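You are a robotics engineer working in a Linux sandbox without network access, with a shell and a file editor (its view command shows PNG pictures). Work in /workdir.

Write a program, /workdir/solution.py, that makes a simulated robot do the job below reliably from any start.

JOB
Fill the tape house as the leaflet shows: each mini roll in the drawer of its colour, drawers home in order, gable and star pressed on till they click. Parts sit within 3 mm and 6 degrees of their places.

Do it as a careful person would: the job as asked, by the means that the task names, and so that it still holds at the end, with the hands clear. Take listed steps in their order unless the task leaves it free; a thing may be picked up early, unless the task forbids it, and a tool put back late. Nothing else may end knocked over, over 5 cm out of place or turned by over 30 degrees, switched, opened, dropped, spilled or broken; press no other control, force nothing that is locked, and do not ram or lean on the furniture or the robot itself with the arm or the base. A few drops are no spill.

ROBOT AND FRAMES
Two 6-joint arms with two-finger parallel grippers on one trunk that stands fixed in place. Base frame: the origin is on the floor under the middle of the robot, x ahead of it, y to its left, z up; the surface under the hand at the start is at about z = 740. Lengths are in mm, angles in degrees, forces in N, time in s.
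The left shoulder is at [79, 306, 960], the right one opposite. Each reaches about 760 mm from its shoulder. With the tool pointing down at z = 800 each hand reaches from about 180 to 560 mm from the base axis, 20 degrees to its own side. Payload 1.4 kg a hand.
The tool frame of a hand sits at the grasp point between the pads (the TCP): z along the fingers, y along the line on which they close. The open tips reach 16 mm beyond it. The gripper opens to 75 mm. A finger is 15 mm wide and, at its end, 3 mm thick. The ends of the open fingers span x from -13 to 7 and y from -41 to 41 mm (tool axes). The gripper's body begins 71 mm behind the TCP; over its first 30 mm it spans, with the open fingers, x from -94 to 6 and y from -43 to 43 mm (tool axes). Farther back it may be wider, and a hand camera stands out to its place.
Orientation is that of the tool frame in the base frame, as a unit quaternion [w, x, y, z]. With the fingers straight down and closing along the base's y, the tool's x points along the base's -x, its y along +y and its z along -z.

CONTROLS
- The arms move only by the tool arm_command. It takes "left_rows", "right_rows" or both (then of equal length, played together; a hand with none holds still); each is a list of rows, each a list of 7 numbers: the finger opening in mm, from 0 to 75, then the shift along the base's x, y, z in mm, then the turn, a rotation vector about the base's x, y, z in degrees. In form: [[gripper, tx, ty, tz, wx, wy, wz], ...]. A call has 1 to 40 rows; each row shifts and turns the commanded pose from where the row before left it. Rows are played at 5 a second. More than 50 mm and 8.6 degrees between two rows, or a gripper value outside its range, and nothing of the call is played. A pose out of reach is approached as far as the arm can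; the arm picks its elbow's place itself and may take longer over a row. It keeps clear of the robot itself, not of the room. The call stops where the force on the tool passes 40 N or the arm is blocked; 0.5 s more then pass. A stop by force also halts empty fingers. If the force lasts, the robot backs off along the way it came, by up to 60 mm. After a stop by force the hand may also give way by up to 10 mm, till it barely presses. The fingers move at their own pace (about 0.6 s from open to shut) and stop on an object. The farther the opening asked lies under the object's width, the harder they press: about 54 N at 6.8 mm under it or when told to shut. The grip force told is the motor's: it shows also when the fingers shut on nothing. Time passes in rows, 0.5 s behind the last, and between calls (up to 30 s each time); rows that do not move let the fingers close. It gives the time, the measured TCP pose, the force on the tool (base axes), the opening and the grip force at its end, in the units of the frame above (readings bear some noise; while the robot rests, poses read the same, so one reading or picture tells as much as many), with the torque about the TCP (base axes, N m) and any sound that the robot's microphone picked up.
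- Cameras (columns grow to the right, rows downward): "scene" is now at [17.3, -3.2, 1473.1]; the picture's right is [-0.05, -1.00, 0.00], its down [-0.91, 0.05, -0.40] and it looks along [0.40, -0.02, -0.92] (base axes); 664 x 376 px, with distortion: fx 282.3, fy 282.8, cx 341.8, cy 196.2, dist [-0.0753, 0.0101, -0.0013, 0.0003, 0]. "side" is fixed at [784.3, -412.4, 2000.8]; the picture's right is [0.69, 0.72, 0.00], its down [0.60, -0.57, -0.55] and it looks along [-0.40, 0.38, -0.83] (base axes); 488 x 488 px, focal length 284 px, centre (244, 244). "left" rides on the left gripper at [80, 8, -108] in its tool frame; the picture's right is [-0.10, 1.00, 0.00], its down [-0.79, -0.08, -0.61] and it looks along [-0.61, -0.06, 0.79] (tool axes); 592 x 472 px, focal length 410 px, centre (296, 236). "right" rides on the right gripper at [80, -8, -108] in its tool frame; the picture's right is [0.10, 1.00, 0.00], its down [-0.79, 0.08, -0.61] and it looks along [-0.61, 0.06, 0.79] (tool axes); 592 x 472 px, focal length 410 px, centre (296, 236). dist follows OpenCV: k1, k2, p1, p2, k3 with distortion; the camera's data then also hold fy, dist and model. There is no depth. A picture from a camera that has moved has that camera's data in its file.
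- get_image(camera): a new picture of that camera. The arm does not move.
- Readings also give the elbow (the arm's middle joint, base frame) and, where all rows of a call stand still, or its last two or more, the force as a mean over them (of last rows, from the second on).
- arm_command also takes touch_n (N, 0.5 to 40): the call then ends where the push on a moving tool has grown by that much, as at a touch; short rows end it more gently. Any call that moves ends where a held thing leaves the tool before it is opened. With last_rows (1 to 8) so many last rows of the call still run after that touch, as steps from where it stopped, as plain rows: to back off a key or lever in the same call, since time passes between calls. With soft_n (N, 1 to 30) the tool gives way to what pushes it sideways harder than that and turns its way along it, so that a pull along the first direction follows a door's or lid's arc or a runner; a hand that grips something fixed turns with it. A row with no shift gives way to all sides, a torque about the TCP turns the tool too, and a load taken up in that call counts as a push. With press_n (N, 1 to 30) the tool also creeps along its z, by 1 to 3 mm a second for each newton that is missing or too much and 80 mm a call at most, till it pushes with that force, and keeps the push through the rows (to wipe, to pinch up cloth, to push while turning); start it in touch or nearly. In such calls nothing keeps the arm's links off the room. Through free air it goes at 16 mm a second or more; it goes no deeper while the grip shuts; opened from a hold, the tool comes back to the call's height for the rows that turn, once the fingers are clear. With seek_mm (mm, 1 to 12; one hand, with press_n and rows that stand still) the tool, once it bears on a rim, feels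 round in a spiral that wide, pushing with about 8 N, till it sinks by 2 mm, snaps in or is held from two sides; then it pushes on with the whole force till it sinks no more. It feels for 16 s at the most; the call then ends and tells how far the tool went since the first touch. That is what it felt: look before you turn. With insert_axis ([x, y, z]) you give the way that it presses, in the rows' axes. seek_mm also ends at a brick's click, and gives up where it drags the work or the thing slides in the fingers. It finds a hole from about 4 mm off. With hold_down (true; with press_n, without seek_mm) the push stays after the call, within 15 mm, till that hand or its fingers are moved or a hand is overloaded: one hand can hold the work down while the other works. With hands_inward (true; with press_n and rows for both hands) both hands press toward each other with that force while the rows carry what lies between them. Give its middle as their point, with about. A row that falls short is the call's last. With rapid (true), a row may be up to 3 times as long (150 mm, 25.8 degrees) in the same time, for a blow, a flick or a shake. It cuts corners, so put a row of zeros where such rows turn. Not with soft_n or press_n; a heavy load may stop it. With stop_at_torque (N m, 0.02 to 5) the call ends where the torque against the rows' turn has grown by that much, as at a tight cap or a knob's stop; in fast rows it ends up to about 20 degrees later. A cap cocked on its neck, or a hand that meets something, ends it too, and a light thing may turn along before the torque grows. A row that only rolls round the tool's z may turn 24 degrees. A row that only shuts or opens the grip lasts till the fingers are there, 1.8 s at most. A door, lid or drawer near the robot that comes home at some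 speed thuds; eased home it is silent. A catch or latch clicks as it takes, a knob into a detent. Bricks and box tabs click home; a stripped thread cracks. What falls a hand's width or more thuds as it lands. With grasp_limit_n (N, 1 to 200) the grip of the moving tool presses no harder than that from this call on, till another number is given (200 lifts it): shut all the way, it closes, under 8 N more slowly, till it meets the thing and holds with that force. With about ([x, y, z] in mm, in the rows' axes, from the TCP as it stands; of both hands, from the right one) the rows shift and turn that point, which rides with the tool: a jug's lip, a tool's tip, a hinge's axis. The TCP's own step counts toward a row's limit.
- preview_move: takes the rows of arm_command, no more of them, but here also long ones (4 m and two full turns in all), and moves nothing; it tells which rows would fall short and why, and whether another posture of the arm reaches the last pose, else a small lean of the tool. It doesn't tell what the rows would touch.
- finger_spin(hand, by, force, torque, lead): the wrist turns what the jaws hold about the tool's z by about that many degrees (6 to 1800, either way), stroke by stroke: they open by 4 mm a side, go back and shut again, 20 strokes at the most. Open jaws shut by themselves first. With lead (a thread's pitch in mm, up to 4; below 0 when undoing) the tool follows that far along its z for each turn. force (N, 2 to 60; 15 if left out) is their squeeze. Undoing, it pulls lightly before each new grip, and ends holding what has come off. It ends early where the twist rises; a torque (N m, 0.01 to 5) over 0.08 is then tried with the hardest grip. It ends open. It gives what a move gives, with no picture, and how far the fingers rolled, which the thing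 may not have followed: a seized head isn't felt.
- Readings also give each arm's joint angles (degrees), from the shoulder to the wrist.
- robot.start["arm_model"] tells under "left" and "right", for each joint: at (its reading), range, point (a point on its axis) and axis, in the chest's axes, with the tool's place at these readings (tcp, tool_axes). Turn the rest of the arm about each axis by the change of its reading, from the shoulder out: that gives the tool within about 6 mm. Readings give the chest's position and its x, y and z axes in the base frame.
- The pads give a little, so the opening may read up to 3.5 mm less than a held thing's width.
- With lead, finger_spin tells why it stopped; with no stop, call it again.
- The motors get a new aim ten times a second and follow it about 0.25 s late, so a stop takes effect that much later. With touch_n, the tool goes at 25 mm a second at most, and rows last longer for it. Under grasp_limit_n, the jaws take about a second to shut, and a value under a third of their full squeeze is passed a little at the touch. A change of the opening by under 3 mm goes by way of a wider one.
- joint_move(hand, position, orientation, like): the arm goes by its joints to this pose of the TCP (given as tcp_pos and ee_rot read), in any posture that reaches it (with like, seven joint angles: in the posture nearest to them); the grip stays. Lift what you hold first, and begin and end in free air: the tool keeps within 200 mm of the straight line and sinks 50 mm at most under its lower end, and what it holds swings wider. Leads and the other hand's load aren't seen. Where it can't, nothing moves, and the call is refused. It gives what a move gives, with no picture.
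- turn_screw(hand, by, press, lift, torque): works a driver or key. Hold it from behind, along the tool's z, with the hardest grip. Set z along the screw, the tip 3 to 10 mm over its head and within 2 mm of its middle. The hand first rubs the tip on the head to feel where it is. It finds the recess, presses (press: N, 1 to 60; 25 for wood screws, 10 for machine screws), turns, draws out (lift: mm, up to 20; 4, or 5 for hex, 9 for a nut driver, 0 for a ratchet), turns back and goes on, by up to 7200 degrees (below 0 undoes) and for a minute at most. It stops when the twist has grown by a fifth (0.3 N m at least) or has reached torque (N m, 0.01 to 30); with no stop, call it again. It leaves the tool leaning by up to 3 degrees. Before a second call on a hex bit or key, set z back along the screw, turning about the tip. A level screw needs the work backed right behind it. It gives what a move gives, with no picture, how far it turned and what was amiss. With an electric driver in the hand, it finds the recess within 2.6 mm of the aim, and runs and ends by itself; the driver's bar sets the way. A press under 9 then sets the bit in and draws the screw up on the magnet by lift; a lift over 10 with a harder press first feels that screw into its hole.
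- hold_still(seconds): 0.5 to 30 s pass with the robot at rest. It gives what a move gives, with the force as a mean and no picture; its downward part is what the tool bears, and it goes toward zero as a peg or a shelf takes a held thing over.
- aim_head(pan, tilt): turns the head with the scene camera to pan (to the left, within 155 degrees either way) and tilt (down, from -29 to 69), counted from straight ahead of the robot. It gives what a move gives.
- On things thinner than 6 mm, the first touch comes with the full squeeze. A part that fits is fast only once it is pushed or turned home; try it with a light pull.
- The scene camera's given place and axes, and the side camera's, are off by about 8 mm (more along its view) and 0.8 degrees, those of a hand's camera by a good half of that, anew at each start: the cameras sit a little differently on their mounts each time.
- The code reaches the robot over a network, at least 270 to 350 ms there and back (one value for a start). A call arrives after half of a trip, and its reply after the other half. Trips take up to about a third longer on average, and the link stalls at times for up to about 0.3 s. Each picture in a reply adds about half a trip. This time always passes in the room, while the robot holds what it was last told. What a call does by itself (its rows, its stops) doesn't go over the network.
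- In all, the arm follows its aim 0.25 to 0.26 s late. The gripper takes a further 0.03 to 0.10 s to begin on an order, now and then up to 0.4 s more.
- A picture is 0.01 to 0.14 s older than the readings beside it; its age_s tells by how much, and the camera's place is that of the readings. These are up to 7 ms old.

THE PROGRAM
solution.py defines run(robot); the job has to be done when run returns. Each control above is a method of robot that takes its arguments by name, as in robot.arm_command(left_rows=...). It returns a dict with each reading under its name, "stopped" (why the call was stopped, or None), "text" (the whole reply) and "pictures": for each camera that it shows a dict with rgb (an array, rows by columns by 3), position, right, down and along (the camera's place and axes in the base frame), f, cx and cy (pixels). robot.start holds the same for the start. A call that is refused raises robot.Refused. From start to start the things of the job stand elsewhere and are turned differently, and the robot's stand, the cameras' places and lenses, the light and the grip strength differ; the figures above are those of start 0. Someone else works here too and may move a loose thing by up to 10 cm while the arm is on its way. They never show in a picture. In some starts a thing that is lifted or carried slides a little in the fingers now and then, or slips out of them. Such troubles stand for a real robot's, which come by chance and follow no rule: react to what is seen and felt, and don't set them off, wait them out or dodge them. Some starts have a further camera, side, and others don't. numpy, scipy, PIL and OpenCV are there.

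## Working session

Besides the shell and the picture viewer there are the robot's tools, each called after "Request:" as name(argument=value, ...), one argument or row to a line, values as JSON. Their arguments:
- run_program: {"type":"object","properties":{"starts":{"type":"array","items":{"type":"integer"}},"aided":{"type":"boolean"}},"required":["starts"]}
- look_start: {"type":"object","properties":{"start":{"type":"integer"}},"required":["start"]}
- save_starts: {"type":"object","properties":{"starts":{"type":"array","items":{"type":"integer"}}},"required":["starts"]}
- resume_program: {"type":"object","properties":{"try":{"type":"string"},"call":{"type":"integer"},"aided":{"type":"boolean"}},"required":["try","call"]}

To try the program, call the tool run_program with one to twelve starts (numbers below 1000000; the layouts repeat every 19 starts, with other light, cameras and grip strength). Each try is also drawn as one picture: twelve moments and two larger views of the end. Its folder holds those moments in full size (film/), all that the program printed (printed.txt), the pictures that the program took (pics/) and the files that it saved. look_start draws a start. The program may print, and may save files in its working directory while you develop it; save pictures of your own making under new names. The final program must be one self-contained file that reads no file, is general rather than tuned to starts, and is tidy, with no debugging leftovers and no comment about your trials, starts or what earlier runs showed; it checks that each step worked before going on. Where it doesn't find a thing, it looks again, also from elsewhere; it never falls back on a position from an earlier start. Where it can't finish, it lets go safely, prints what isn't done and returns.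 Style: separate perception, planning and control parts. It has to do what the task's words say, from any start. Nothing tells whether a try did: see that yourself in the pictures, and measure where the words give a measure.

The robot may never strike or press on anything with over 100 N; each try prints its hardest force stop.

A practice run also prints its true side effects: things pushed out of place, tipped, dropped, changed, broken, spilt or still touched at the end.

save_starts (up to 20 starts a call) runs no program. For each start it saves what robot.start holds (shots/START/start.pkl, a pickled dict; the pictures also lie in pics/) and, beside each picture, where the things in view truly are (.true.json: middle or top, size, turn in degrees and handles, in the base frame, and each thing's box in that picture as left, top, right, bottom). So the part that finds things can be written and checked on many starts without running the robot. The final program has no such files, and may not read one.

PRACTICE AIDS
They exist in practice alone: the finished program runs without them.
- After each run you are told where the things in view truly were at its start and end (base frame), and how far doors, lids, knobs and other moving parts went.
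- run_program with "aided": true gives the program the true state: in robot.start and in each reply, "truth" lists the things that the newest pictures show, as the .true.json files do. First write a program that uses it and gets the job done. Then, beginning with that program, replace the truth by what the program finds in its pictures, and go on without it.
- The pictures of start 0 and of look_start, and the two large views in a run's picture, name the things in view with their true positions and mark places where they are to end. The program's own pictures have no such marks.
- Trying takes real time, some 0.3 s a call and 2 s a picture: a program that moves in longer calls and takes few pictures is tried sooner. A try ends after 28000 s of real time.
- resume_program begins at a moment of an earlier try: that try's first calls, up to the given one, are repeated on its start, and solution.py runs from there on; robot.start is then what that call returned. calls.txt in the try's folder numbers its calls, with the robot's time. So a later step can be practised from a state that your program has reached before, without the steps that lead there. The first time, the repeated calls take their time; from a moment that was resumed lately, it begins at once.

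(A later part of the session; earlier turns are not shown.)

View /workdir/v/a.png

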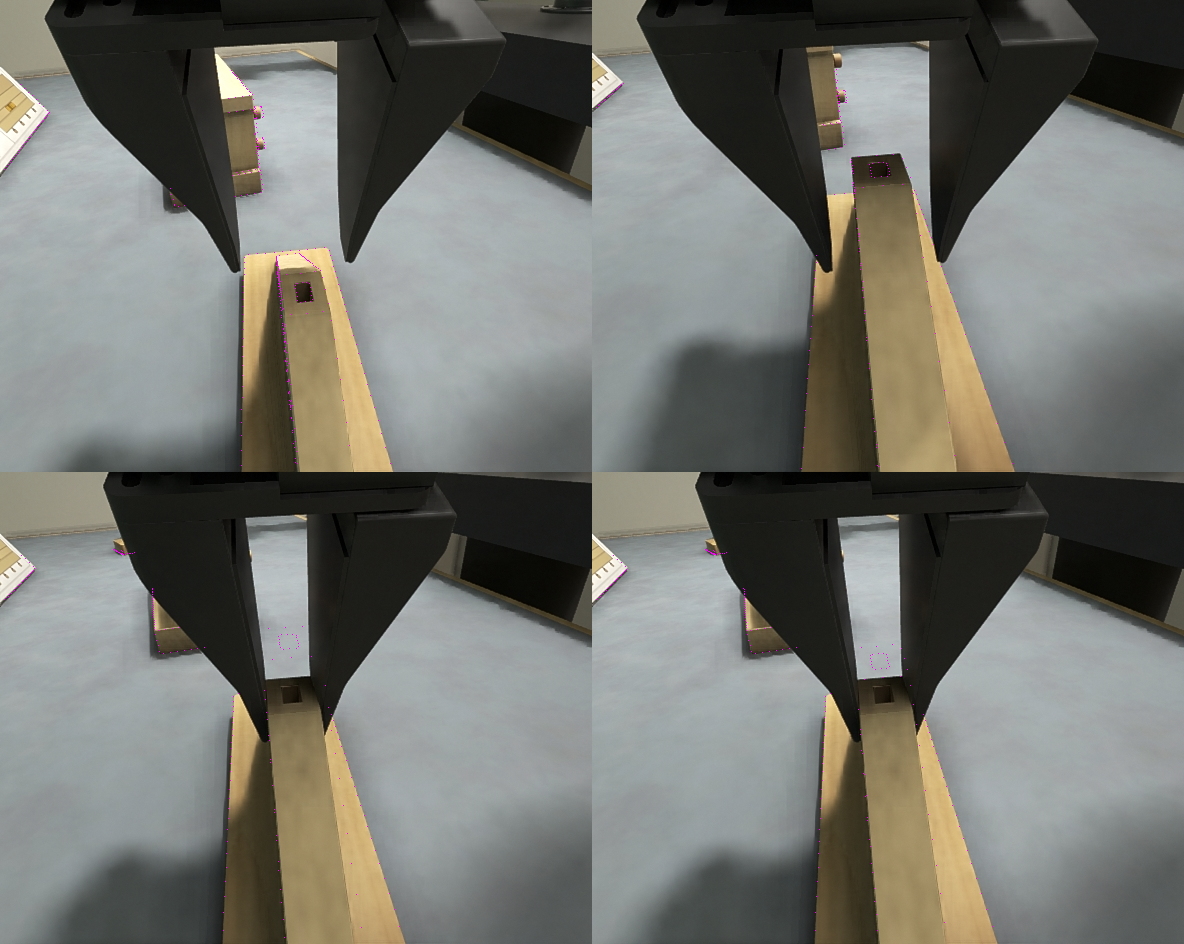

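```bash
cd /workdir/dev; cat > u4.py <<'E'
from replay import *
run=sys.argv[1];a,b=map(int,sys.argv[2:4]);E=entries(run)
for n in range(a,b):
    r=E[n][2];T=r.get('truth')
    print(n,E[n][0][:5],r.get('heard',''),r.get('left_tcp_pos',''),r.get('left_gripper_width',''),r.get('left_grip_force',''),r.get('left_ft_force',''),[(t['name'],t['centre'],t['yaw'],t['tilt']) for t in (T or []) if sys.argv[4] in t['name']] if T else '')
E
python3 u4.py ../runs/027_start110 828 838 gable 2>&1 | cut -c1-260;python3 u4.py ../runs/027_start103 727 742 gable 2>&1 | cut -c1-260; grep -n "def gable_shape" -A14 src/20_shapes.py; sed -n 60,135p src/45_estimate.py
```

```text
828 get_i      []
829 arm_c  [482.6, 384.1, 805.0] 35.9 0.0 [1.1, -0.5, 1.0] []
830 get_i      []
831 arm_c  [482.0, 383.9, 804.5] 15.6 51.7 [-0.5, -0.9, 2.5] []
832 arm_c  [482.1, 384.2, 825.8] 15.6 51.9 [-0.3, -1.7, -4.6] []
833 get_i      []
834 get_i      []
835 arm_c  [452.4, 308.4, 919.6] 0.0 39.5 [4.5, 2.4, 0.6] []
836 arm_c  [451.0, 308.2, 919.9] 0.0 39.9 [3.7, 0.9, 0.6] []
837 arm_c  [236.3, 336.0, 1012.9] 0.0 39.0 [1.5, 0.2, 0.9] []
727 get_i      [('gable', [585.0, 247.0, 786.0], -76.0, 0)]
728 arm_c  [585.4, 245.3, 805.2] 35.8 0.1 [2.0, 0.5, 0.9] [('gable', [585.0, 247.0, 786.0], -76.0, 0)]
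729 get_i      [('gable', [585.0, 247.0, 786.0], -76.0, 0)]
730 arm_c  [586.9, 244.9, 805.5] 15.7 47.2 [-3.3, 1.0, 0.2] [('gable', [585.0, 247.0, 787.0], -75.0, 1)]
731 arm_c  [584.7, 245.0, 826.0] 15.7 46.8 [-0.2, 0.0, -2.5] [('gable', [582.0, 247.0, 805.0], -75.0, 0)]
732 get_i      [('gable', [582.0, 247.0, 805.0], -75.0, 0)]
733 arm_c  [494.5, 12.5, 908.2] 15.7 46.1 [4.0, -1.2, -0.5] [('gable', [492.0, 25.0, 886.0], -89.0, 0)]
734 arm_c  [494.5, 12.3, 907.5] 15.7 46.6 [2.3, -1.0, 0.1] [('gable', [492.0, 25.0, 885.0], -89.0, 0)]
735 get_i      [('gable', [492.0, 25.0, 885.0], -89.0, 0)]
736 get_i      [('gable', [492.0, 25.0, 885.0], -89.0, 0)]
737 arm_c  [494.3, 12.3, 907.3] 15.7 46.3 [2.1, -0.7, 0.2] [('gable', [492.0, 25.0, 885.0], -89.0, 0)]
738 arm_c  [494.1, 12.2, 907.1] 15.7 47.0 [1.4, -0.4, -0.7] [('gable', [491.0, 25.0, 885.0], -89.0, 1)]
739 arm_c  [494.1, 12.2, 907.0] 15.7 46.5 [1.9, -1.3, 0.6] [('gable', [491.0, 25.0, 885.0], -89.0, 1)]
740 arm_c  [494.0, 12.2, 907.0] 15.7 46.3 [2.1, -1.5, 0.1] [('gable', [491.0, 25.0, 885.0], -89.0, 1)]
741 arm_c  [494.0, 12.3, 906.9] 15.7 47.0 [1.2, -0.9, -0.8] [('gable', [491.0, 25.0, 885.0], -89.0, 1)]
57:def gable_shape():
58-    board = prism([(-112.5, 0), (112.5, 0), (112.5, 6), (11, 70), (-11, 70), (-112.5, 6)], 0, (-8, 8))
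59-    marks = outline_strokes(oblong((-2.65, 2.65), (-5.25, 5.25)), 2, 70.0, 2.1)
60-    for face in (-8.0, 8.0):
61-        marks += [*outline_strokes([(-99, 3.7), (99, 3.7), (0, 66.7)], 0, face, 6.3),
62-                  ring_stroke(16.0, (0, 29.6), 0, face, 20)]
63-    pegs = [prism(circle(3.5, 6, (0, y)), 2, (-PEG, 0)) for y in (-60, 60)]
64-    return Shape([board], 6.3, lines=marks, bulk=[board, *pegs])
65-
66-
67-def star_shape():
68-    angles = np.radians(36 * np.arange(10))
69-    outline = np.c_[np.sin(angles), np.cos(angles)] * np.tile([[24.0], [11.4]], (5, 1)) + (0, 33)
70-    rays = [prism([outline[k - 1], outline[k], outline[k + 1], (0, 33)], 0, (-6, 6)) for k in range(0, 10, 2)]
71-    stem, tab = box((-6, 6), (-6.5, 6.5), (0, 33)), box((-2.3, 2.3), (-4.9, 4.9), (-PEG, 0))
        self.shape, self.estimate, self.slot = shape, estimate, slot
        self.name = None
        self.play = sliding(4.0, 4.0)
        self.bearer, self.seat = None, np.eye(4)
        self.tints, self.side_votes = [], np.zeros(4)
        self.sighting = None
        self.seen = self.missed = 0
        self.first_pose = None

    def __str__(self):
        return f"{self.colour} {NOUNS[self.shape]}" if self.shape in SMALL else NOUNS[self.shape]

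    def put(self, bearer, seat, deviations, play=None):
        """Gives it a new bearer. Its play is how it may move there unnoticed."""
        self.bearer, self.seat = bearer, seat
        self.play = sliding(4.0, 4.0) if play is None else play
        self.estimate.fade(self.slot, 0.0, self.apparent(deviations))

    def put_on_table(self, place, deviations):
        self.put(None, upright(*place[:2, 3], TABLE, yaw_of(place)), deviations)

    def loosen(self, deviations):
        self.estimate.loosen(self.slot, self.apparent(deviations))

    @contextlib.contextmanager
    def supposed(self, place):
        """For planning: lets a thing on the table seem to stand elsewhere for a while."""
        seat, self.seat = self.seat, place @ inverse(from_step(self.estimate.mean[self.slot]))
        yield
        self.seat = seat

    def apparent(self, deviations):
        """A roll's turn about its axis does not show."""
        return deviations * (1, 1, 1, 1, 1, self.shape is not ROLL)

    def spin(self, angle):
        """Renames the sides of a thing that looks the same when turned by this angle."""
        spun = turn("z", angle)
        change = step_map(inverse(spun))
        self.seat = self.seat @ spun
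        self.estimate.mean[self.slot] = change @ self.estimate.mean[self.slot]
        self.estimate.spread[self.slot] = change @ self.estimate.spread[self.slot]
        self.estimate.spread[:, self.slot] = self.estimate.spread[:, self.slot] @ change.T
        self.side_votes = np.roll(self.side_votes, -round(angle / 90))

    @property
    def place(self):
        """The pose in the bearer's frame."""
        return self.seat @ from_step(self.estimate.mean[self.slot])

    @property
    def pose(self):
        return self.bearer.pose @ self.place if self.bearer else self.place

    @property
    def home(self):
        """Where it stood when a hand first came to it."""
        return self.pose if self.first_pose is None else self.first_pose

    @property
    def root(self):
        """What it moves with: itself, a thing on the table or an arm."""
        return self.bearer.root if isinstance(self.bearer, Thing) else self.bearer or self

    @property
    def colour(self):
        """The nearest colour, however pale it shows."""
        if self.name in COLOURS or not self.tints:
            return self.name if self.shape in SMALL else None
        tint = np.median(self.tints, axis=0)
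        fullness = (TINTS @ tint / (TINTS ** 2).sum(axis=1)).clip(0.45, 1.05)
        return COLOURS[np.linalg.norm(tint - fullness[:, None] * TINTS, axis=1).argmin()]

    def rates(self):
        own = self.estimate.columns(self.slot, step_map(self.pose))
        return own + self.bearer.rates() if self.bearer else own
```

```bash
cd /workdir/dev; cat > u5.py <<'E'
# true slides in the fingers (aided runs): change of (thing - tcp) height per call while held
from replay import *
import re
from scipy.spatial.transform import Rotation as Ro
for run in sorted(glob.glob('../runs/%s_start*'%sys.argv[1])):
    if not os.path.exists(run+'/notes.txt'): continue
    E=entries(run);holds=[];out=[]
    for l in open(run+'/notes.txt'):
        m=re.match(r'\[(\d+) \d+\] clasp (\w+) (.*) Grasp',l)
        if m: holds.append([int(m[1]),None,m[2],m[3]])
        m=re.match(r'\[(\d+) \d+\] release',l)
        if m and holds and holds[-1][1] is None: holds[-1][1]=int(m[1])
    for a,b,arm,name in holds:
        if name in('house',"gable's rest","star's block"): continue
        key=name.split()[-1];last=None;k=0
        for n in range(a+1,(b or min(a+12,len(E)-1))+1):
            r=E[n][2]
            if E[n][0]!='arm_command' or 'truth' not in r: continue
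            k+=1;p=np.array(r[arm+'_tcp_pos']);q=r[arm+'_ee_rot'];R=Ro.from_quat([*q[1:],q[0]]).as_matrix()
            c=[np.array(t['centre']) for t in r['truth'] if t['name'].endswith(key)]
            c=min(c,key=lambda c:np.linalg.norm(c-p),default=None)
            if c is None or np.linalg.norm(c-p)>50: continue
            v=R.T@(c-p)
            if last is not None and np.linalg.norm((v-last[0])[[0,2]])>(4 if np.linalg.norm(p-last[1])<40 else 7.5): out.append('%d(%d) %s mv%.0f d%s'%(n,k,name,np.linalg.norm(p-last[1]),(v-last[0]).round().astype(int)))
            last=v,p
    print(run[8:],out)
E
python3 u5.py '02[367]' | cut -c1-420
```

```text
023_start58 ['185(3) red drawer mv376 d[-3 -8  7]', '266(3) white roll mv493 d[-12  -6  -2]']
023_start59 ['75(3) red drawer mv147 d[-9  0 -2]', '185(3) orange drawer mv240 d[ -6 -17  -6]', '200(3) red roll mv661 d[-18  12   0]', '214(2) red drawer mv11 d[ 8 -1  8]', '226(8) red drawer mv18 d[ 2  2 -4]', '246(18) red drawer mv19 d[ 3  2 -4]', '260(25) red drawer mv23 d[ 3  2 -3]', '299(3) white roll mv503 d[11  8  0]', '457(3) blue roll mv406 d[-13   7   5]', '473(3) blue drawer mv528 d[  7 -13   6]', '483(8)
023_start60 ['130(3) red roll mv272 d[9 0 0]', '185(3) white drawer mv435 d[-8  9  1]', '357(3) yellow drawer mv296 d[10 12  4]', '512(3) purple drawer mv351 d[11  5  0]']
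023_start62 []
023_start63 ['198(3) white roll mv568 d[ 0 -1 -9]', '250(3) green drawer mv271 d[ -7 -11   2]', '395(3) blue drawer mv446 d[  9   1 -14]', '593(3) pink drawer mv318 d[16 10  4]', '608(3) pink roll mv437 d[-19  -9   2]']
023_start65 ['159(3) red roll mv294 d[-13   4  -1]']
023_start66 ['194(3) red roll mv554 d[-8  3 -5]', '320(8) white drawer mv20 d[ 3  2 -2]', '339(3) green drawer mv384 d[ 7  1 -3]', '495(3) blue drawer mv609 d[ 5  7 -8]', '582(3) orange drawer mv173 d[-11  -2   1]', '596(10) orange drawer mv17 d[ 3  2 -3]']
023_start70 ['465(3) blue drawer mv361 d[ 5  7 -9]', '620(3) purple roll mv307 d[9 6 2]']
023_start71 ['82(3) red drawer mv186 d[-10  -7  -3]', '147(3) red drawer mv301 d[ -6 -11   4]', '214(3) white roll mv608 d[-8 -4 -2]', '270(3) green drawer mv541 d[-16 -10   4]', '289(3) green roll mv168 d[-8  3  2]', '431(3) blue drawer mv275 d[ -8 -10   4]', '459(3) blue roll mv527 d[-11 -11  -3]', '482(15) blue roll mv84 d[-8  9  1]', '497(3) blue roll mv128 d[-12   3  -1]', '626(3) purple roll mv547 d[23  3  0]',
023_start72 ['552(3) orange drawer mv376 d[-7  0  4]']
023_start73 ['92(3) yellow drawer mv265 d[-13   4  -1]', '164(3) white drawer mv233 d[-11  -9   3]', '205(3) red roll mv495 d[32  6 -2]', '221(3) red drawer mv102 d[23 -7 10]', '229(7) red drawer mv32 d[-9  3 -3]', '231(8) red drawer mv22 d[-8 -3 -6]', '274(3) white roll mv469 d[-14 -15   3]', '385(3) green drawer mv528 d[ -8 -30   5]', '399(3) green roll mv215 d[11 -3 -1]', '417(3) green drawer mv58 d[ 8 -3  1]', '4
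023_start74 ['234(3) red drawer mv424 d[ 8 11  0]', '376(3) green drawer mv274 d[14 -2 -1]', '487(3) blue drawer mv529 d[ 8 -5 -3]', '702(3) purple roll mv353 d[14 -2  0]', '751(3) pink drawer mv361 d[ 11   7 -11]']
026_start76 ['127(3) red drawer mv495 d[-7  3  4]', '552(3) purple roll mv568 d[-7 13  2]']
026_start77 []
026_start80 []
026_start81 []
026_start83 []
026_start84 ['252(3) white drawer mv378 d[-9 10  0]', '346(3) green roll mv280 d[-12  -2  -1]', '402(3) yellow roll mv610 d[-16 -11   4]', '460(3) yellow drawer mv438 d[ 1 11  9]']
026_start86 ['37(3) purple roll mv233 d[-9  2  1]', '67(3) pink roll mv165 d[-8  5  0]']
026_start87 []
026_start88 ['88(3) red drawer mv202 d[-11  -4  -6]', '176(3) red drawer mv304 d[1 2 8]', '381(2) yellow drawer mv13 d[6 1 8]', '415(3) blue drawer mv387 d[ 9  7 -5]', '428(3) blue roll mv363 d[6 0 5]', '626(3) pink roll mv215 d[11  0  4]']
026_start92 ['53(3) yellow drawer mv255 d[-16   8  -1]', '108(3) white drawer mv225 d[-10  -7   0]', '149(3) red roll mv490 d[29 -2 -3]', '163(3) red drawer mv108 d[10 -5  1]', '192(3) white roll mv465 d[-13 -15   2]', '252(3) green roll mv723 d[-19  16  -6]', '278(8) green drawer mv17 d[-4 -1 -2]', '312(3) yellow drawer mv324 d[17  5 -5]', '326(3) yellow roll mv219 d[ 8 -6 -1]', '372(3) blue drawer mv517 d[ -7 -19  
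026_start93 ['56(3) orange drawer mv319 d[-3  0 -7]', '166(3) green drawer mv179 d[-10   3  -2]', '196(3) red drawer mv459 d[-17  -8   3]', '231(3) red drawer mv110 d[-10  -1   7]', '340(3) green roll mv545 d[-18   6   2]', '356(3) green drawer mv284 d[  8 -18   9]', '453(3) blue roll mv243 d[12 -4  0]', '571(3) purple roll mv186 d[-8 -1  1]', '584(3) purple roll mv372 d[12 -9 -1]', '631(3) pink drawer mv342 d[  8  1
026_start94 ['55(3) white drawer mv196 d[-9 -1 -1]', '149(3) white drawer mv322 d[-6  9  6]', '301(3) yellow drawer mv445 d[ 8 13 12]', '400(3) orange drawer mv250 d[11  4  4]', '413(3) orange roll mv446 d[14 -5  2]']
027_start101 ['140(3) red drawer mv309 d[ -7 -11   3]', '205(3) white roll mv568 d[ 0 -1 -9]', '247(3) green drawer mv281 d[-7 -9  2]', '373(3) blue drawer mv448 d[  8   1 -14]', '518(3) purple roll mv269 d[ 8 -7  2]', '591(3) pink drawer mv315 d[16 11  3]']
027_start102 []
027_start103 ['206(3) red roll mv292 d[14  2 -1]', '263(3) white drawer mv365 d[-9  9  0]', '356(3) green roll mv289 d[-11  -2  -2]', '405(3) yellow drawer mv375 d[-12  10   2]', '733(3) gable mv263 d[10  1 -2]', '742(10) gable mv272 d[-13   8   1]']
027_start104 ['372(3) green drawer mv380 d[ 7  1 -4]', '483(3) blue drawer mv597 d[ 5  4 -7]', '576(3) orange drawer mv189 d[-9 -1 -1]']
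027_start105 ['118(3) red drawer mv284 d[ -9 -13   2]', '192(3) white roll mv429 d[19  0  2]', '252(3) green drawer mv379 d[14 -2 -4]', '375(3) blue drawer mv531 d[-19 -13   4]', '405(3) blue roll mv319 d[11  4  0]', '419(3) blue drawer mv106 d[-12  -4  10]', '462(3) orange roll mv551 d[ 9 -3 -1]']
027_start107 ['93(3) red drawer mv199 d[-10  -4  -7]', '196(3) red drawer mv296 d[ 2 -8  8]', '446(3) blue drawer mv378 d[ 9  4 -6]', '696(3) pink roll mv214 d[11  1  3]']
027_start108 ['244(3) white roll mv270 d[-11  -6   3]', '312(3) white drawer mv66 d[-4  1 -7]', '489(3) blue drawer mv357 d[  0   8 -12]', '491(4) blue drawer mv358 d[ 1 -8 10]', '527(3) blue drawer mv355 d[  1   8 -11]', '651(3) purple roll mv319 d[-12  -1   3]', '781(8) pink drawer mv18 d[3 0 3]']
027_start109 ['128(3) red drawer mv136 d[-26   7   7]', '159(3) red drawer mv163 d[-10  -3   8]']
027_start110 ['728(3) purple drawer mv36 d[-5  1 -2]']
027_start111 ['50(3) yellow drawer mv274 d[-15   5  -1]', '102(3) white drawer mv250 d[-10 -10  -1]', '130(3) red roll mv488 d[28 -2 -1]', '150(3) red drawer mv107 d[ 8 -6  1]']
027_start97 ['90(3) red drawer mv168 d[-9 -1 -2]', '204(3) orange drawer mv272 d[-10 -17  -4]', '217(3) red roll mv639 d[-12  15   2]', '281(3) white roll mv501 d[13  8 -1]', '542(3) blue roll mv222 d[9 7 1]', '560(3) blue drawer mv499 d[ 12 -13   4]', '708(3) pink drawer mv588 d[-15 -14   3]']
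027_start98 ['100(3) yellow drawer mv136 d[ -1 -11  10]', '175(3) white drawer mv436 d[-10  10   1]', '336(3) yellow drawer mv292 d[10  9  2]', '485(3) purple drawer mv353 d[12  7  0]']
```

```bash
cd /workdir/dev; python3 r10.py ../runs/027_start103 730 745 | cut -c1-130; sed -n 1,30p src/30_kinematics.py | grep -n -i "limit\|range\|def slack" ; grep -n "def slack" -A8 src/30_kinematics.py; grep -n "def unstretched" -A8 src/30_kinematics.py; grep -h "pick.*star Grasp" ../runs/02[367]*/notes.txt | awk '{print $4,$6,$7}' | sort | uniq -c; for r in ../runs/027_start{97,98,101,102,104,105,107,108}; do n=$(grep -A40 "pick left gable" $r/notes.txt | grep -m1 "   fit" | sed 's/\[\([0-9]*\) .*/\1/'); python3 r10.py $r $((n-8)) $((n-1)) | grep " l " | tail -1 | sed 's/.*tcp/tcp/' | cut -c1-90; done
```

```text
730 l n=1 g=0 d=[0. 0. 0. 0. 0. 0.] tcp=[586.9, 244.9, 805.5] J=[  4.7  62.2  49.1  58.4  72.6 -66.1] w=15.7 left joints allow a t
731 l n=4 g=0 d=[ 6.  -0.5 42.  -0.2 -2.1 -0. ] tcp=[584.7, 245.0, 826.0] J=[  4.8  61.5  45.8  62.9  72.6 -66.1] w=15.7 left join
733 l n=16 g=0 d=[ -97.3 -231.9   66.3   -1.     3.7  -14.8] tcp=[494.5, 12.5, 908.2] J=[ 31.9  60.7  28.7  78.2  73.3 -52.6] w=15
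734 r n=15 g=75 d=[ 123.2  293.1 -119.9    8.2  -48.    41.5] tcp=[379.5, -48.9, 898.7] J=[ 39.7   4.  132.6  -6.5  96.1   8.7] w=
737 l n=1 g=0 d=[0. 0. 0. 0. 0. 0.] tcp=[494.3, 12.3, 907.3] J=[ 32.   60.8  28.6  78.2  73.4 -52.6] w=15.7 left joints allow a tu
738 r n=15 g=75 d=[-122.4 -292.3  115.9   -8.1   49.2  -41.2] tcp=[255.6, -339.3, 1006.8] J=[-12.3  -5.2 103.7  82.4  89.3   1.8] 
739 l n=1 g=0 d=[0. 0. 0. 0. 0. 0.] tcp=[494.1, 12.2, 907.0] J=[ 32.   60.8  28.7  78.2  73.4 -52.6] w=15.7 left joints allow a tu
740 l n=1 g=0 d=[0. 0. 0. 0. 0. 0.] tcp=[494.0, 12.2, 907.0] J=[ 32.   60.8  28.7  78.2  73.4 -52.6] w=15.7 left joints allow a tu
741 l n=1 g=0 d=[0. 0. 0. 0. 0. 0.] tcp=[494.0, 12.3, 906.9] J=[ 32.   60.8  28.7  78.2  73.4 -52.6] w=15.7 left joints allow a tu
742 l n=36 g=0 d=[ 87.7 240.7 -92.7  -8.8   8.1 193.8] tcp=[580.2, 254.5, 817.3] J=[  4.7  66.1  38.5  77.3 102.7 112.6] w=15.7 le
744 l n=8 g=0 d=[  3.8  -1.  -17.7   1.9   0.4   0.2] tcp=[585.9, 252.1, 813.8] J=[  5.1  68.9  34.   79.  103.3 113.3] w=15.7 lef
745 l n=1 g=36 d=[0. 0. 0. 0. 0. 0.] tcp=[585.6, 251.8, 809.0] J=[  5.2  69.2  34.4  78.4 103.6 113.5] w=36.5 left joints allow a 
92:def slack(joints):
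93-    """How many degrees are left to the nearest joint limit."""
94-    return np.minimum(joints - JOINT_LOW, JOINT_HIGH - joints).min(axis=-1)
95-
96-
97-def unstretched(joints, least=21.0):
98-    """Rows of joint angles with the elbow kept from going straight, which shortens the arm by next to nothing."""
99-    bent = joints + np.outer((least - joints[:, 2].clip(13.8)).clip(0), (0, -0.49, 0, -0.51, 0, 0))
100-    bent[:, 2] = bent[:, 2].clip(least)
97:def unstretched(joints, least=21.0):
98-    """Rows of joint angles with the elbow kept from going straight, which shortens the arm by next to nothing."""
99-    bent = joints + np.outer((least - joints[:, 2].clip(13.8)).clip(0), (0, -0.49, 0, -0.51, 0, 0))
100-    bent[:, 2] = bent[:, 2].clip(least)
101-    return bent
102-
103-
104-class ArmModel:
105-    """Where a hand truly is, given its motors' readings and the faults estimated so far."""
      4 right Grasp(w12 tilt40)
     12 right Grasp(w46 tilt30)
      6 right Grasp(w46 tilt40)
      3 right Grasp(w46 tilt48)
tcp=[488.7, 4.4, 890.0] J=[ 30.2  50.5  53.5  60.   64.  -57.4] w=15.3 left joints allow a
tcp=[480.9, 21.1, 900.4] J=[ 28.3  42.3  66.5  52.3  61.9 -55.7] w=15.5 left joints allow 
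tcp=[482.3, 27.2, 889.4] J=[ 27.2  48.2  57.9  61.   60.1 -60. ] w=15.6 left joints allow 
tcp=[483.0, 14.1, 889.9] J=[ 26.5  42.5  70.5  46.5  54.2 -57.9] w=15.5 left joints allow 
tcp=[493.7, -0.6, 893.8] J=[ 27.1  46.   64.2  48.2  53.1 -57.3] w=15.7 left joints allow 
tcp=[488.5, 10.5, 890.8] J=[ 28.8  49.6  55.3  60.   60.8 -61.7] w=15.4 left joints allow 
tcp=[471.0, 23.4, 886.7] J=[ 28.8  45.   64.   56.2  62.9 -53.6] w=15.5 left joints allow 
tcp=[479.1, 14.1, 890.8] J=[ 29.7  48.6  56.4  61.6  62.9 -62.3] w=15.4 left joints allow 
```

```bash
cd /workdir/dev; cat lib.py | head -20; cat > d2.py <<'E'
import pickle,glob,numpy as np,sys,cv2
import lib
g=lib
for f in sorted(glob.glob('/tmp/cases_*.pkl')):
    pics,cases=pickle.load(open(f,'rb'))
    for arm in('left','right'):
        ks=sorted({c['k'] for c in cases if c['arm']==arm})[::4];rows=[]
        for k in ks:
            p=g.Picture(pics[k]);m=np.sqrt((p.slopes[0]**2+p.slopes[1]**2).sum(2)/2);v=p.rgb.mean(2)
            rows.append([np.median(m[(v>a)&(v<=b)]) if ((v>a)&(v<=b)).sum()>3000 else np.nan for a,b in((0,45),(45,90),(90,150),(150,245))]+[np.percentile(m,99)])
        cs=[c for c in cases if c['arm']==arm]
        print(f[11:-4],arm,len(cs),sum(not c['ok'] and c['missed']>0 for c in cs),np.round(np.nanmedian(rows,0)*1000,1))
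E
python3 d2.py 2>&1 | grep -v Warn
```

```text
import pickle,sys,time,glob,os
os.environ['OPENBLAS_NUM_THREADS']='1'
for f in sorted(glob.glob('/workdir/dev/src/*.py')): exec(compile(open(f).read(),f,'exec'))
np.set_printoptions(precision=1,suppress=True,linewidth=200)
def quat(q): return Rotation.from_quat(list(q[1:])+[q[0]]).as_matrix()
KIND={'little drawer':DRAWER,'mini roll':ROLL,'plywood house':HOUSE,'gable':GABLE,'star':STAR}
NAME={DRAWER:'drawer',ROLL:'roll',HOUSE:'house',GABLE:'gable',STAR:'star',HOLDER:'holder',BLOCK:'block',FULL_HOLDER:'fholder',FULL_BLOCK:'fblock',LEAFLET:'leaflet'}
def tpose(t):
    T=upright(t['centre'][0],t['centre'][1],740,t['yaw']+90.)
    return T@shift({'little drawer':6,'plywood house':-41.7}.get(t['name'],0))
def load(run):
    out=[];cams=pickle.load(open(run+'/cam.pkl','rb')) if os.path.exists(run+'/cam.pkl') else None
    for k,d,a in pickle.load(open(run+'/log.pkl','rb')):
        if k!='look': continue
        h=a['cam'];p=Picture(d['pictures'][h]);st=a['state'];p.hand=h;p.q=np.delete(st[h+'_joint angles'],2);p.w=max(0,st[h+'_gripper_width']);p.truth=d.get('truth');p.st=st
        p.tool=pose(st[h+'_tcp_pos'],quat(st[h+'_ee_rot']));p.cam=cams[len(out)] if cams else None
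        out.append(p)
    return out
def draw(pic,items,sc=2,crop=None,screens=()):
    im=cv2.resize(pic.rgb[...,::-1],None,fx=sc,fy=sc,interpolation=cv2.INTER_CUBIC)
101 left 257 0 [  8.8   7.7   5.1   3.4 257.5]
101 right 82 1 [  9.6   7.2   7.8   2.8 216.7]
105 left 265 7 [  9.9   8.    7.4   4.2 211.9]
105 right 104 0 [  8.3   6.3   9.3   2.9 225.9]
109 left 117 5 [  9.2   8.2   6.    2.4 177. ]
109 right 71 0 [ 10.4   8.8   8.7   2.9 246.9]
110 left 176 1 [  8.9   5.7   6.1   2.6 211.2]
110 right 88 0 [ 10.6   7.    8.3   2.7 213.2]
111 left 182 6 [  8.8   7.2   6.7   2.7 182.9]
111 right 32 1 [  7.9   6.5   8.3   2.7 241.7]
84 left 58 1 [  8.8   7.4   6.8   2.6 177.8]
84 right 222 3 [ 10.1   5.9   6.9   3.8 222.7]
97 left 124 1 [  9.8   7.3   7.2   2.5 192.3]
97 right 164 0 [  9.4   6.4   7.3   2.7 234.4]
98 left 190 0 [ 11.8   7.7   8.1   2.8 253.9]
98 right 180 1 [ 10.1   8.    4.9   3.7 212.8]
```

```bash
cd /workdir/dev; wc -l src/*; cat src/40_vision*
```

```text
    14 src/00_head.py
   226 src/10_geometry.py
   117 src/20_shapes.py
   185 src/30_kinematics.py
   324 src/40_vision.py
   135 src/45_estimate.py
   313 src/50_world.py
   200 src/60_routes.py
   362 src/64_moves.py
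   217 src/66_steps.py
   221 src/70_control.py
   382 src/75_skills.py
    80 src/80_survey.py
   274 src/85_job.py
  3050 total
# =============================================================================
# Perception: edges in a hand camera's picture, matched with the shapes
# =============================================================================

def edge_grain(slope_x, slope_y):
    """How clearly edges run in which direction, as vectors at twice their normals' angle."""
    xx, yy, xy = (np.einsum("ijk,ijk->ij", a, b)
                  for a, b in ((slope_x, slope_x), (slope_y, slope_y), (slope_x, slope_y)))
    strength = xx + yy + CLEAR_EDGE ** 2
    return np.dstack([(xx - yy) / strength, 2 * xy / strength])


def blurred(image, width):
    return cv2.GaussianBlur(image, (0, 0), width)


def doubled(normals):
    return np.c_[normals[:, 0] ** 2 - normals[:, 1] ** 2, 2 * normals[:, 0] * normals[:, 1]]


def slopes(image):
    return cv2.Scharr(image, -1, 1, 0, scale=1 / 32), cv2.Scharr(image, -1, 0, 1, scale=1 / 32)


CLEAR_EDGE = 0.03
EDGE_NOISE = 1.2
TONE_MIX = np.array([[0.4, 0.45, 0.15], [1.0, -1.0, 0.0], [-0.5, -0.5, 1.0]], np.float32)


def camera_of(data):
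    return pose(data["position"], np.array([data["right"], data["down"], data["along"]]).T)


class Picture:
    """A hand camera's picture. Poses given to it are in the camera's frame."""

    def __init__(self, data):
        self.rgb = np.ascontiguousarray(data["rgb"])
        self.focal = data["f"]
        self.centre = np.array([data["cx"], data["cy"]]) - 0.5
        self.size = np.array(self.rgb.shape[1::-1])
        self.tone = cv2.transform(cv2.log(blurred(self.rgb.astype(np.float32), 0.7) + 20), TONE_MIX)
        self.slopes = slopes(self.tone)

    def grains(self):
        """The edge grain, blurred much and little."""
        grain = edge_grain(*self.slopes)
        return blurred(grain, 2.0), blurred(grain, 0.6)

    def pixels(self, points):
        return points[..., :2] / np.maximum(points[..., 2:], 1.0) * self.focal + self.centre

    def at(self, image, pixels):
        return cv2.remap(image, pixels[None].astype(np.float32), None, cv2.INTER_LINEAR)[0]

    def sees(self, points, screens):
        """Which points lie in the picture, behind none of the screens (shapes with poses)."""
        pixels = self.pixels(points)
        seen = (points[:, 2] > 20) & (pixels > 3).all(axis=1) & (pixels < self.size - 4).all(axis=1)
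        for shape, place in screens:
            centre = carry(place, shape.solids.centre)
            share = (points @ centre / (points ** 2).sum(axis=1)).clip(0, 1)
            near = seen & (np.linalg.norm(points * share[:, None] - centre, axis=1) < shape.solids.radius)
            if near.any():
                back = inverse(place)
                seen[near] = ~shape.solids.hides(carry(back, points[near]), back[:3, 3])
        return seen

    def lines(self, points, directions):
        """For edge points: their pixels, their normals, and how much of their length shows."""
        pixels = self.pixels(points)
        along = self.pixels(points + 0.1 * directions) - pixels
        length = np.linalg.norm(along, axis=1) + 1e-9
        return pixels, np.c_[-along[:, 1], along[:, 0]] / length[:, None], 10 * length * points[:, 2] / self.focal

    def edge_offsets(self, pixels, normals, reach):
        """The way along each normal to the likeliest edge, and that edge's clarity from 0 to 1."""
        steps = np.linspace(-reach - 1, reach + 1, 4 * math.ceil(reach) + 5)
        spots = (pixels[:, None] + steps[:, None] * normals[:, None]).astype(np.float32)
        slope_x, slope_y = (cv2.remap(s, spots, None, cv2.INTER_CUBIC) for s in self.slopes)
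        nx, ny = normals.T[:, :, None, None].astype(np.float32)
        across = np.sqrt(((slope_x * nx + slope_y * ny) ** 2).sum(axis=2))
        along = np.sqrt(((slope_y * nx - slope_x * ny) ** 2).sum(axis=2))[:, 1:-1]
        middle = across[:, 1:-1]
        peak = (middle >= across[:, :-2]) & (middle > across[:, 2:]) & (middle > 1.5 * along)
        clarity = peak * middle ** 2 / (middle ** 2 + (0.7 * CLEAR_EDGE) ** 2)
        rows = np.arange(len(pixels))
        best = (clarity * np.exp(-0.5 * (steps[1:-1] / (0.6 * reach)) ** 2)).argmax(axis=1)
        before, top, after = (across[rows, best + k] for k in range(3))
        refinement = ((after - before) / np.maximum(2 * top - before - after, 1e-9)).clip(-1, 1)
        return steps[best + 1] + refinement * (steps[1] - steps[0]) / 2, clarity[rows, best]

    def contrast(self, channel, high, low, hidden):
        """For each row of point pairs, how plainly a channel is higher at the one than at the other."""
        values, clear = [], True
        for points in (high, low):
            pixels = self.pixels(points).astype(np.float32)
            values.append(cv2.remap(channel, pixels, None, cv2.INTER_LINEAR))
            clear &= (cv2.remap(1 - hidden, pixels, None, cv2.INTER_NEAREST) > 0) & (points[..., 2] > 50)
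        return (clear * (((values[0] - values[1]) / 0.25).clip(0, 1) - 0.4)).sum(axis=1)

    def silhouettes(self, screens, grow):
        mask = np.zeros(self.rgb.shape[:2], np.uint8)
        for shape, place in screens:
            for corners in shape.bulk.corners:
                points = carry(place, corners)
                if (points[:, 2] > 5).all():
                    cv2.fillConvexPoly(mask, cv2.convexHull(self.pixels(points).astype(np.int32)), 1)
        return cv2.dilate(mask, np.ones((2 * grow + 1,) * 2, np.uint8))


class Sighting:
    """A shape fitted to a picture's edges, starting from a guess with a 6 x 6 spread.

    Support is the share of its edges that were found; balance is the same for its worst direction.
    """

    def __init__(self, picture, shape, guess, spread, screens):
        self.picture, self.shape, self.screens = picture, shape, screens
        self.guess = self.pose = guess
        self.spread = spread + 1e-6 * np.eye(6)
        self.information, self.pull = np.zeros((6, 6)), np.zeros(6)
        self.weights = np.zeros(0)
        self.support = self.evidence = self.balance = 0.0
        self.distance = np.linalg.norm(carry(guess, shape.solids.centre))
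        self.coarseness = max(1.0, 0.4 * picture.focal / self.distance)
        self.find_shown()
        if len(self.shown) >= 16:
            self.search()
            self.refine()

    def project(self, chosen):
        points = carry(self.pose, self.shape.points[chosen])
        return points, *self.picture.lines(points, self.shape.directions[chosen] @ self.pose[:3, :3].T)

    def find_shown(self):
        """Notes which edge points show, and what share they are of those that face the camera."""
        points, _, _, length = self.project(slice(None))
        facing = (length > 0.25) & ~self.shape.solids.hides(self.shape.points, inverse(self.pose)[:3, 3])
        self.shown = np.flatnonzero(facing)[self.picture.sees(points[facing], self.screens)]
        self.share = len(self.shown) / max(1, facing.sum())

    def rates(self, chosen, points, normals):
        """Pixels along each normal for a unit step of the shape in its own frame."""
        slope = np.c_[normals, -(normals * points[:, :2]).sum(axis=1) / points[:, 2]]
        slope = slope * self.picture.focal / points[:, 2:] @ self.pose[:3, :3]
        return np.c_[slope, np.radians(np.cross(self.shape.points[chosen], slope))]

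    def search(self):
        """Tries poses all over the spread, where that is wider than an edge's reach."""
        chosen = self.shown[::max(1, len(self.shown) // 90)]
        points, pixels, normals, _ = self.project(chosen)
        root = np.linalg.cholesky(self.spread)
        moves = np.stack([self.rates(chosen, points, np.tile(axis, (len(chosen), 1))) @ root for axis in np.eye(2)], 1)
        width = np.sqrt((moves ** 2).sum(axis=(1, 2)).mean())
        if width < 1.2:
            return
        dice = np.random.default_rng(0)
        tries = np.vstack([np.zeros(6), 1.3 * dice.normal(size=(int(min(4000, 150 + 40 * width ** 2)), 6))])
        moves, pixels, wanted = (np.float32(a) for a in (moves.reshape(-1, 6).T, pixels, doubled(normals).ravel()))
        coarse, fine = self.picture.grains
        for grain, scatter in ((coarse, 0.5), (coarse, 0.3), (fine, 0.2), (fine, 0.1), (fine, 0.0)):
            spots = pixels + (np.float32(tries) @ moves).reshape(len(tries), -1, 2)
            fits = cv2.remap(grain, spots, None, cv2.INTER_LINEAR).reshape(len(tries), -1) @ wanted / len(chosen)
            best = tries[np.argsort(0.002 * (tries ** 2).sum(axis=1) - fits)[:12]]
            tries = np.vstack([best, np.repeat(best, 20, axis=0) + scatter * dice.normal(size=(240, 6))])
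        self.pose = self.pose @ from_step(root @ best[0])

    def refine(self):
        stiffness = np.linalg.inv(self.spread)
        coarseness = self.coarseness
        for reach in (3.5, 3.0, 2.5, 2.0, 2.0):
            if reach in (3.5, 2.5):
                self.find_shown()
                if len(self.shown) < 16:
                    self.support = self.evidence = 0.0
                    return
            points, pixels, normals, _ = self.project(self.shown)
            offsets, clarity = self.picture.edge_offsets(pixels, normals, reach * coarseness)
            self.weights = clarity / (1 + (offsets / (0.5 * reach * coarseness)) ** 2) ** 2
            rates = self.rates(self.shown, points, normals) / coarseness
            self.information = rates.T @ (rates * self.weights[:, None])
            self.pull = rates.T @ (self.weights * offsets / coarseness)
            strayed = to_step(inverse(self.guess) @ self.pose)
            step = np.linalg.solve(self.information + stiffness, self.pull - stiffness @ strayed)
            self.pose = self.pose @ from_step(step)
            self.pull -= self.information @ step
        self.support, self.evidence = self.weights.mean(), self.weights.sum()
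        possible = rates[:, :2].T @ rates[:, :2] + 0.1 * np.eye(2)
        self.balance = np.linalg.eigvals(np.linalg.solve(possible, self.information[:2, :2])).real.min()

    def measurement(self, guess):
        """As a linear measurement of the step from a guess: its rates, its value and its noise."""
        values, vectors = np.linalg.eigh(self.information)
        roots, vectors = np.sqrt(values[values > 1e-3]), vectors[:, values > 1e-3].T
        rates = roots[:, None] * vectors
        value = rates @ to_step(inverse(guess) @ self.pose) + vectors @ self.pull / roots
        floor = np.repeat([0.15, 10.0 / self.shape.solids.radius], 3) * (20 if self.shape is LEAFLET else 1)
        return rates, value, EDGE_NOISE ** 2 * np.eye(len(roots)) + rates * floor ** 2 @ rates.T

    def knob_votes(self):
        """How well a drawer's knob shows on each of its four sides, from the present front on."""
        votes = np.zeros(4)
        knob = DRAWER.points[:, 0] < -25
        for k, place in enumerate(self.pose @ turn("z", 90.0 * np.arange(4))):
            points = carry(place, DRAWER.points[knob])
            pixels, normals, length = self.picture.lines(points, DRAWER.directions[knob] @ place[:3, :3].T)
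            shown = self.picture.sees(points, [*self.screens, (DRAWER, place)]) & (length > 0.25)
            if shown.sum() > 3:
                offsets, clarity = self.picture.edge_offsets(pixels[shown], normals[shown], 2 * self.coarseness)
                votes[k] = (clarity / (1 + (offsets / self.coarseness) ** 2) ** 2 - 0.25).sum()
        return votes

    def colour(self):
        """The middling colour of the shape's painted spots, if enough of them show."""
        points = carry(self.pose, self.shape.paint)
        points = points[self.picture.sees(points, [*self.screens, (self.shape, self.pose)])]
        if len(points) < 5:
            return None
        return np.median(np.log(self.picture.at(self.picture.rgb, self.picture.pixels(points)) + 8.0), axis=0)


class Finder:
    """Finds where a shape may stand, by the level outline that it has at one height."""

    def __init__(self, shape, level, symmetry, cell, yaw_step, least_score, most):
        self.shape, self.level, self.symmetry, self.cell = shape, level, symmetry, cell
        self.least_score, self.most = least_score, most
        self.yaws = np.arange(0.0, symmetry, yaw_step) if symmetry else np.zeros(1)
        flat = (np.abs(shape.points[:, 2] - level) < 0.5) & (np.abs(shape.directions[:, 2]) < 0.1)
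        self.middle = shift(*(shape.points[flat].min(axis=0) + shape.points[flat].max(axis=0))[:2] / 2)
        self.points, self.directions = carry(inverse(self.middle), shape.points[flat]), shape.directions[flat]
        self.reach = math.ceil(np.linalg.norm(self.points[:, :2], axis=1).max() / cell)

    def plan_view(self, picture, camera, hidden):
        """The edge grain as seen from above at the outline's height, and that view's corner."""
        corner = camera[:2, 3] + 0.35 * SIGHT * camera[:2, 2] / np.linalg.norm(camera[:2, 2]) - 0.7 * SIGHT
        size = (round(1.4 * SIGHT / self.cell),) * 2
        plane = inverse(camera)[:3] @ [[self.cell, 0, corner[0]], [0, self.cell, corner[1]],
                                       [0, 0, TABLE + self.level], [0, 0, 1]]
        lens = np.array([[picture.focal, 0, picture.centre[0]], [0, picture.focal, picture.centre[1]], [0, 0, 1]])
        tone = blurred(picture.tone, 0.35 * self.cell)
        tone, clear = (cv2.warpPerspective(image, lens @ plane, size, flags=cv2.INTER_LINEAR | cv2.WARP_INVERSE_MAP)
                       for image in (tone, 1 - hidden))
        columns, rows = np.arange(size[0]), np.arange(size[1])[:, None]
        depth = plane[2, 0] * columns + plane[2, 1] * rows + plane[2, 2]
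        clear = cv2.erode(clear, np.ones((5, 5), np.uint8)) * ((depth > 60) & (depth < SIGHT))
        return blurred(edge_grain(*(slope * clear[..., None] for slope in slopes(tone))), 0.9), corner

    def candidates(self, picture, camera, hidden):
        """Likely poses on the table, the best first."""
        grain, corner = self.plan_view(picture, camera, hidden)
        grain = cv2.copyMakeBorder(grain, *[self.reach] * 4, cv2.BORDER_CONSTANT).transpose(2, 0, 1).copy()
        height, width = np.subtract(grain.shape[1:], 2 * self.reach)
        scores = []
        for yaw in self.yaws:
            spin = turn("z", yaw)
            cells = np.rint(carry(spin, self.points)[:, :2] / self.cell).astype(int) + self.reach
            stencil = np.zeros((2, 2 * self.reach + 1, 2 * self.reach + 1), np.float32)
            np.add.at(stencil.transpose(2, 1, 0), tuple(cells.T), -doubled(carry(spin, self.directions)) / len(cells))
            scores.append(sum(cv2.matchTemplate(g, s, cv2.TM_CCORR) for g, s in zip(grain, stencil)))
        best = np.max(scores, axis=0)
        rows, columns = np.nonzero((best == cv2.dilate(best, np.ones((9, 9)))) & (best > self.least_score))
        found = []
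        for k in np.argsort(-best[rows, columns]):
            spot = corner + self.cell * np.array([columns[k], rows[k]])
            if (spot > TABLE_AREA[0]).all() and (spot < TABLE_AREA[1]).all():
                yaw = self.yaws[np.argmax([score[rows[k], columns[k]] for score in scores])]
                found.append(upright(*spot, TABLE, yaw) @ inverse(self.middle))
        return found[:self.most]

    def twins(self, place):
        """The poses that share an outline with this one."""
        turns = np.arange(0.0, 360.0, self.symmetry or 360)
        return place @ self.middle @ turn("z", turns) @ inverse(self.middle)


class HolderFinder(Finder):
    """From low down, the long edges of the gable's rest are easily confused, so places along the view are tried too."""

    def candidates(self, picture, camera, hidden):
        places = super().candidates(picture, camera, hidden)
        for best in places[:1]:
            away = (best - camera)[:2, 3] / gap(best, camera)
            places[1:1] = [shift(*way * away) @ best for way in (22, 44, 66, -22, -44)]
        return places


class LeafletFinder(Finder):
    """The leaflet's lower edge tells its heading, and its bright sides tell its place along that edge."""

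    def candidates(self, picture, camera, hidden):
        places = [twin for place in super().candidates(picture, camera, hidden) for twin in self.twins(place)
                  if abs(yaw_of(twin)) < 40 and twin[0, 3] > 550]
        if not places:
            return []
        places = np.concatenate([place @ shift(y=np.arange(-240.0, 240.0, 3.0)) for place in places])
        sides = self.shape.points[(self.shape.points[:, 2] > 3) & (self.shape.points[:, 2] < 200)]
        inner, outer = (carry(inverse(camera) @ places, sides * (1, scale, 1)) for scale in (0.98, 1.02))
        scores = picture.contrast(picture.tone[..., 0], inner, outer, hidden)
        return [places[scores.argmax()]] if scores.max() > 4 else []


def find_rim(picture, camera, hidden, side):
    """The table's wooden rim on the left (+1) or right (-1): how plain it is, its y at x = 0, and its slope."""
    offsets, slants = (values[:, None] for values in grid(np.arange(380.0, 950.0, 3.0), np.arange(-0.16, 0.17, 0.02)))
    x = np.arange(200.0, 850.0, 16.0)
    line = np.stack(np.broadcast_arrays(x, side * offsets + slants * (x - 500), TABLE), axis=-1)
    table, rim = (carry(inverse(camera), line + (0, side * beside, 0)) for beside in (-7.0, 6.0))
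    scores = picture.contrast(picture.tone[..., 2], table, rim, hidden)
    inner = np.flatnonzero(scores >= min(scores.max(), max(4.0, 0.7 * scores.max())))
    inner = inner[offsets[inner, 0] < offsets[inner, 0].min() + 20]
    best = inner[scores[inner].argmax()]
    return scores[best], side * offsets[best, 0] - 500 * slants[best, 0], slants[best, 0]


SIGHT = 600.0
FINDERS = {ROLL: Finder(ROLL, 15.0, 0, 2.0, 0, 0.4, 7), DRAWER: Finder(DRAWER, 26.0, 90, 2.0, 10.0, 0.3, 7),
           HOUSE: Finder(HOUSE, 93.3, 180, 4.0, 4.0, 0.12, 8),
           FULL_HOLDER: HolderFinder(FULL_HOLDER, 16.0, 180, 4.0, 4.0, 0.14, 3),
           FULL_BLOCK: Finder(FULL_BLOCK, 18.0, 180, 2.5, 10.0, 0.14, 4),
           HOLDER: Finder(HOLDER, 16.0, 180, 4.0, 4.0, 0.14, 3), BLOCK: Finder(BLOCK, 18.0, 180, 2.5, 10.0, 0.2, 4),
           LEAFLET: LeafletFinder(LEAFLET, 2.5, 180, 5.0, 3.0, 0.14, 4)}
```

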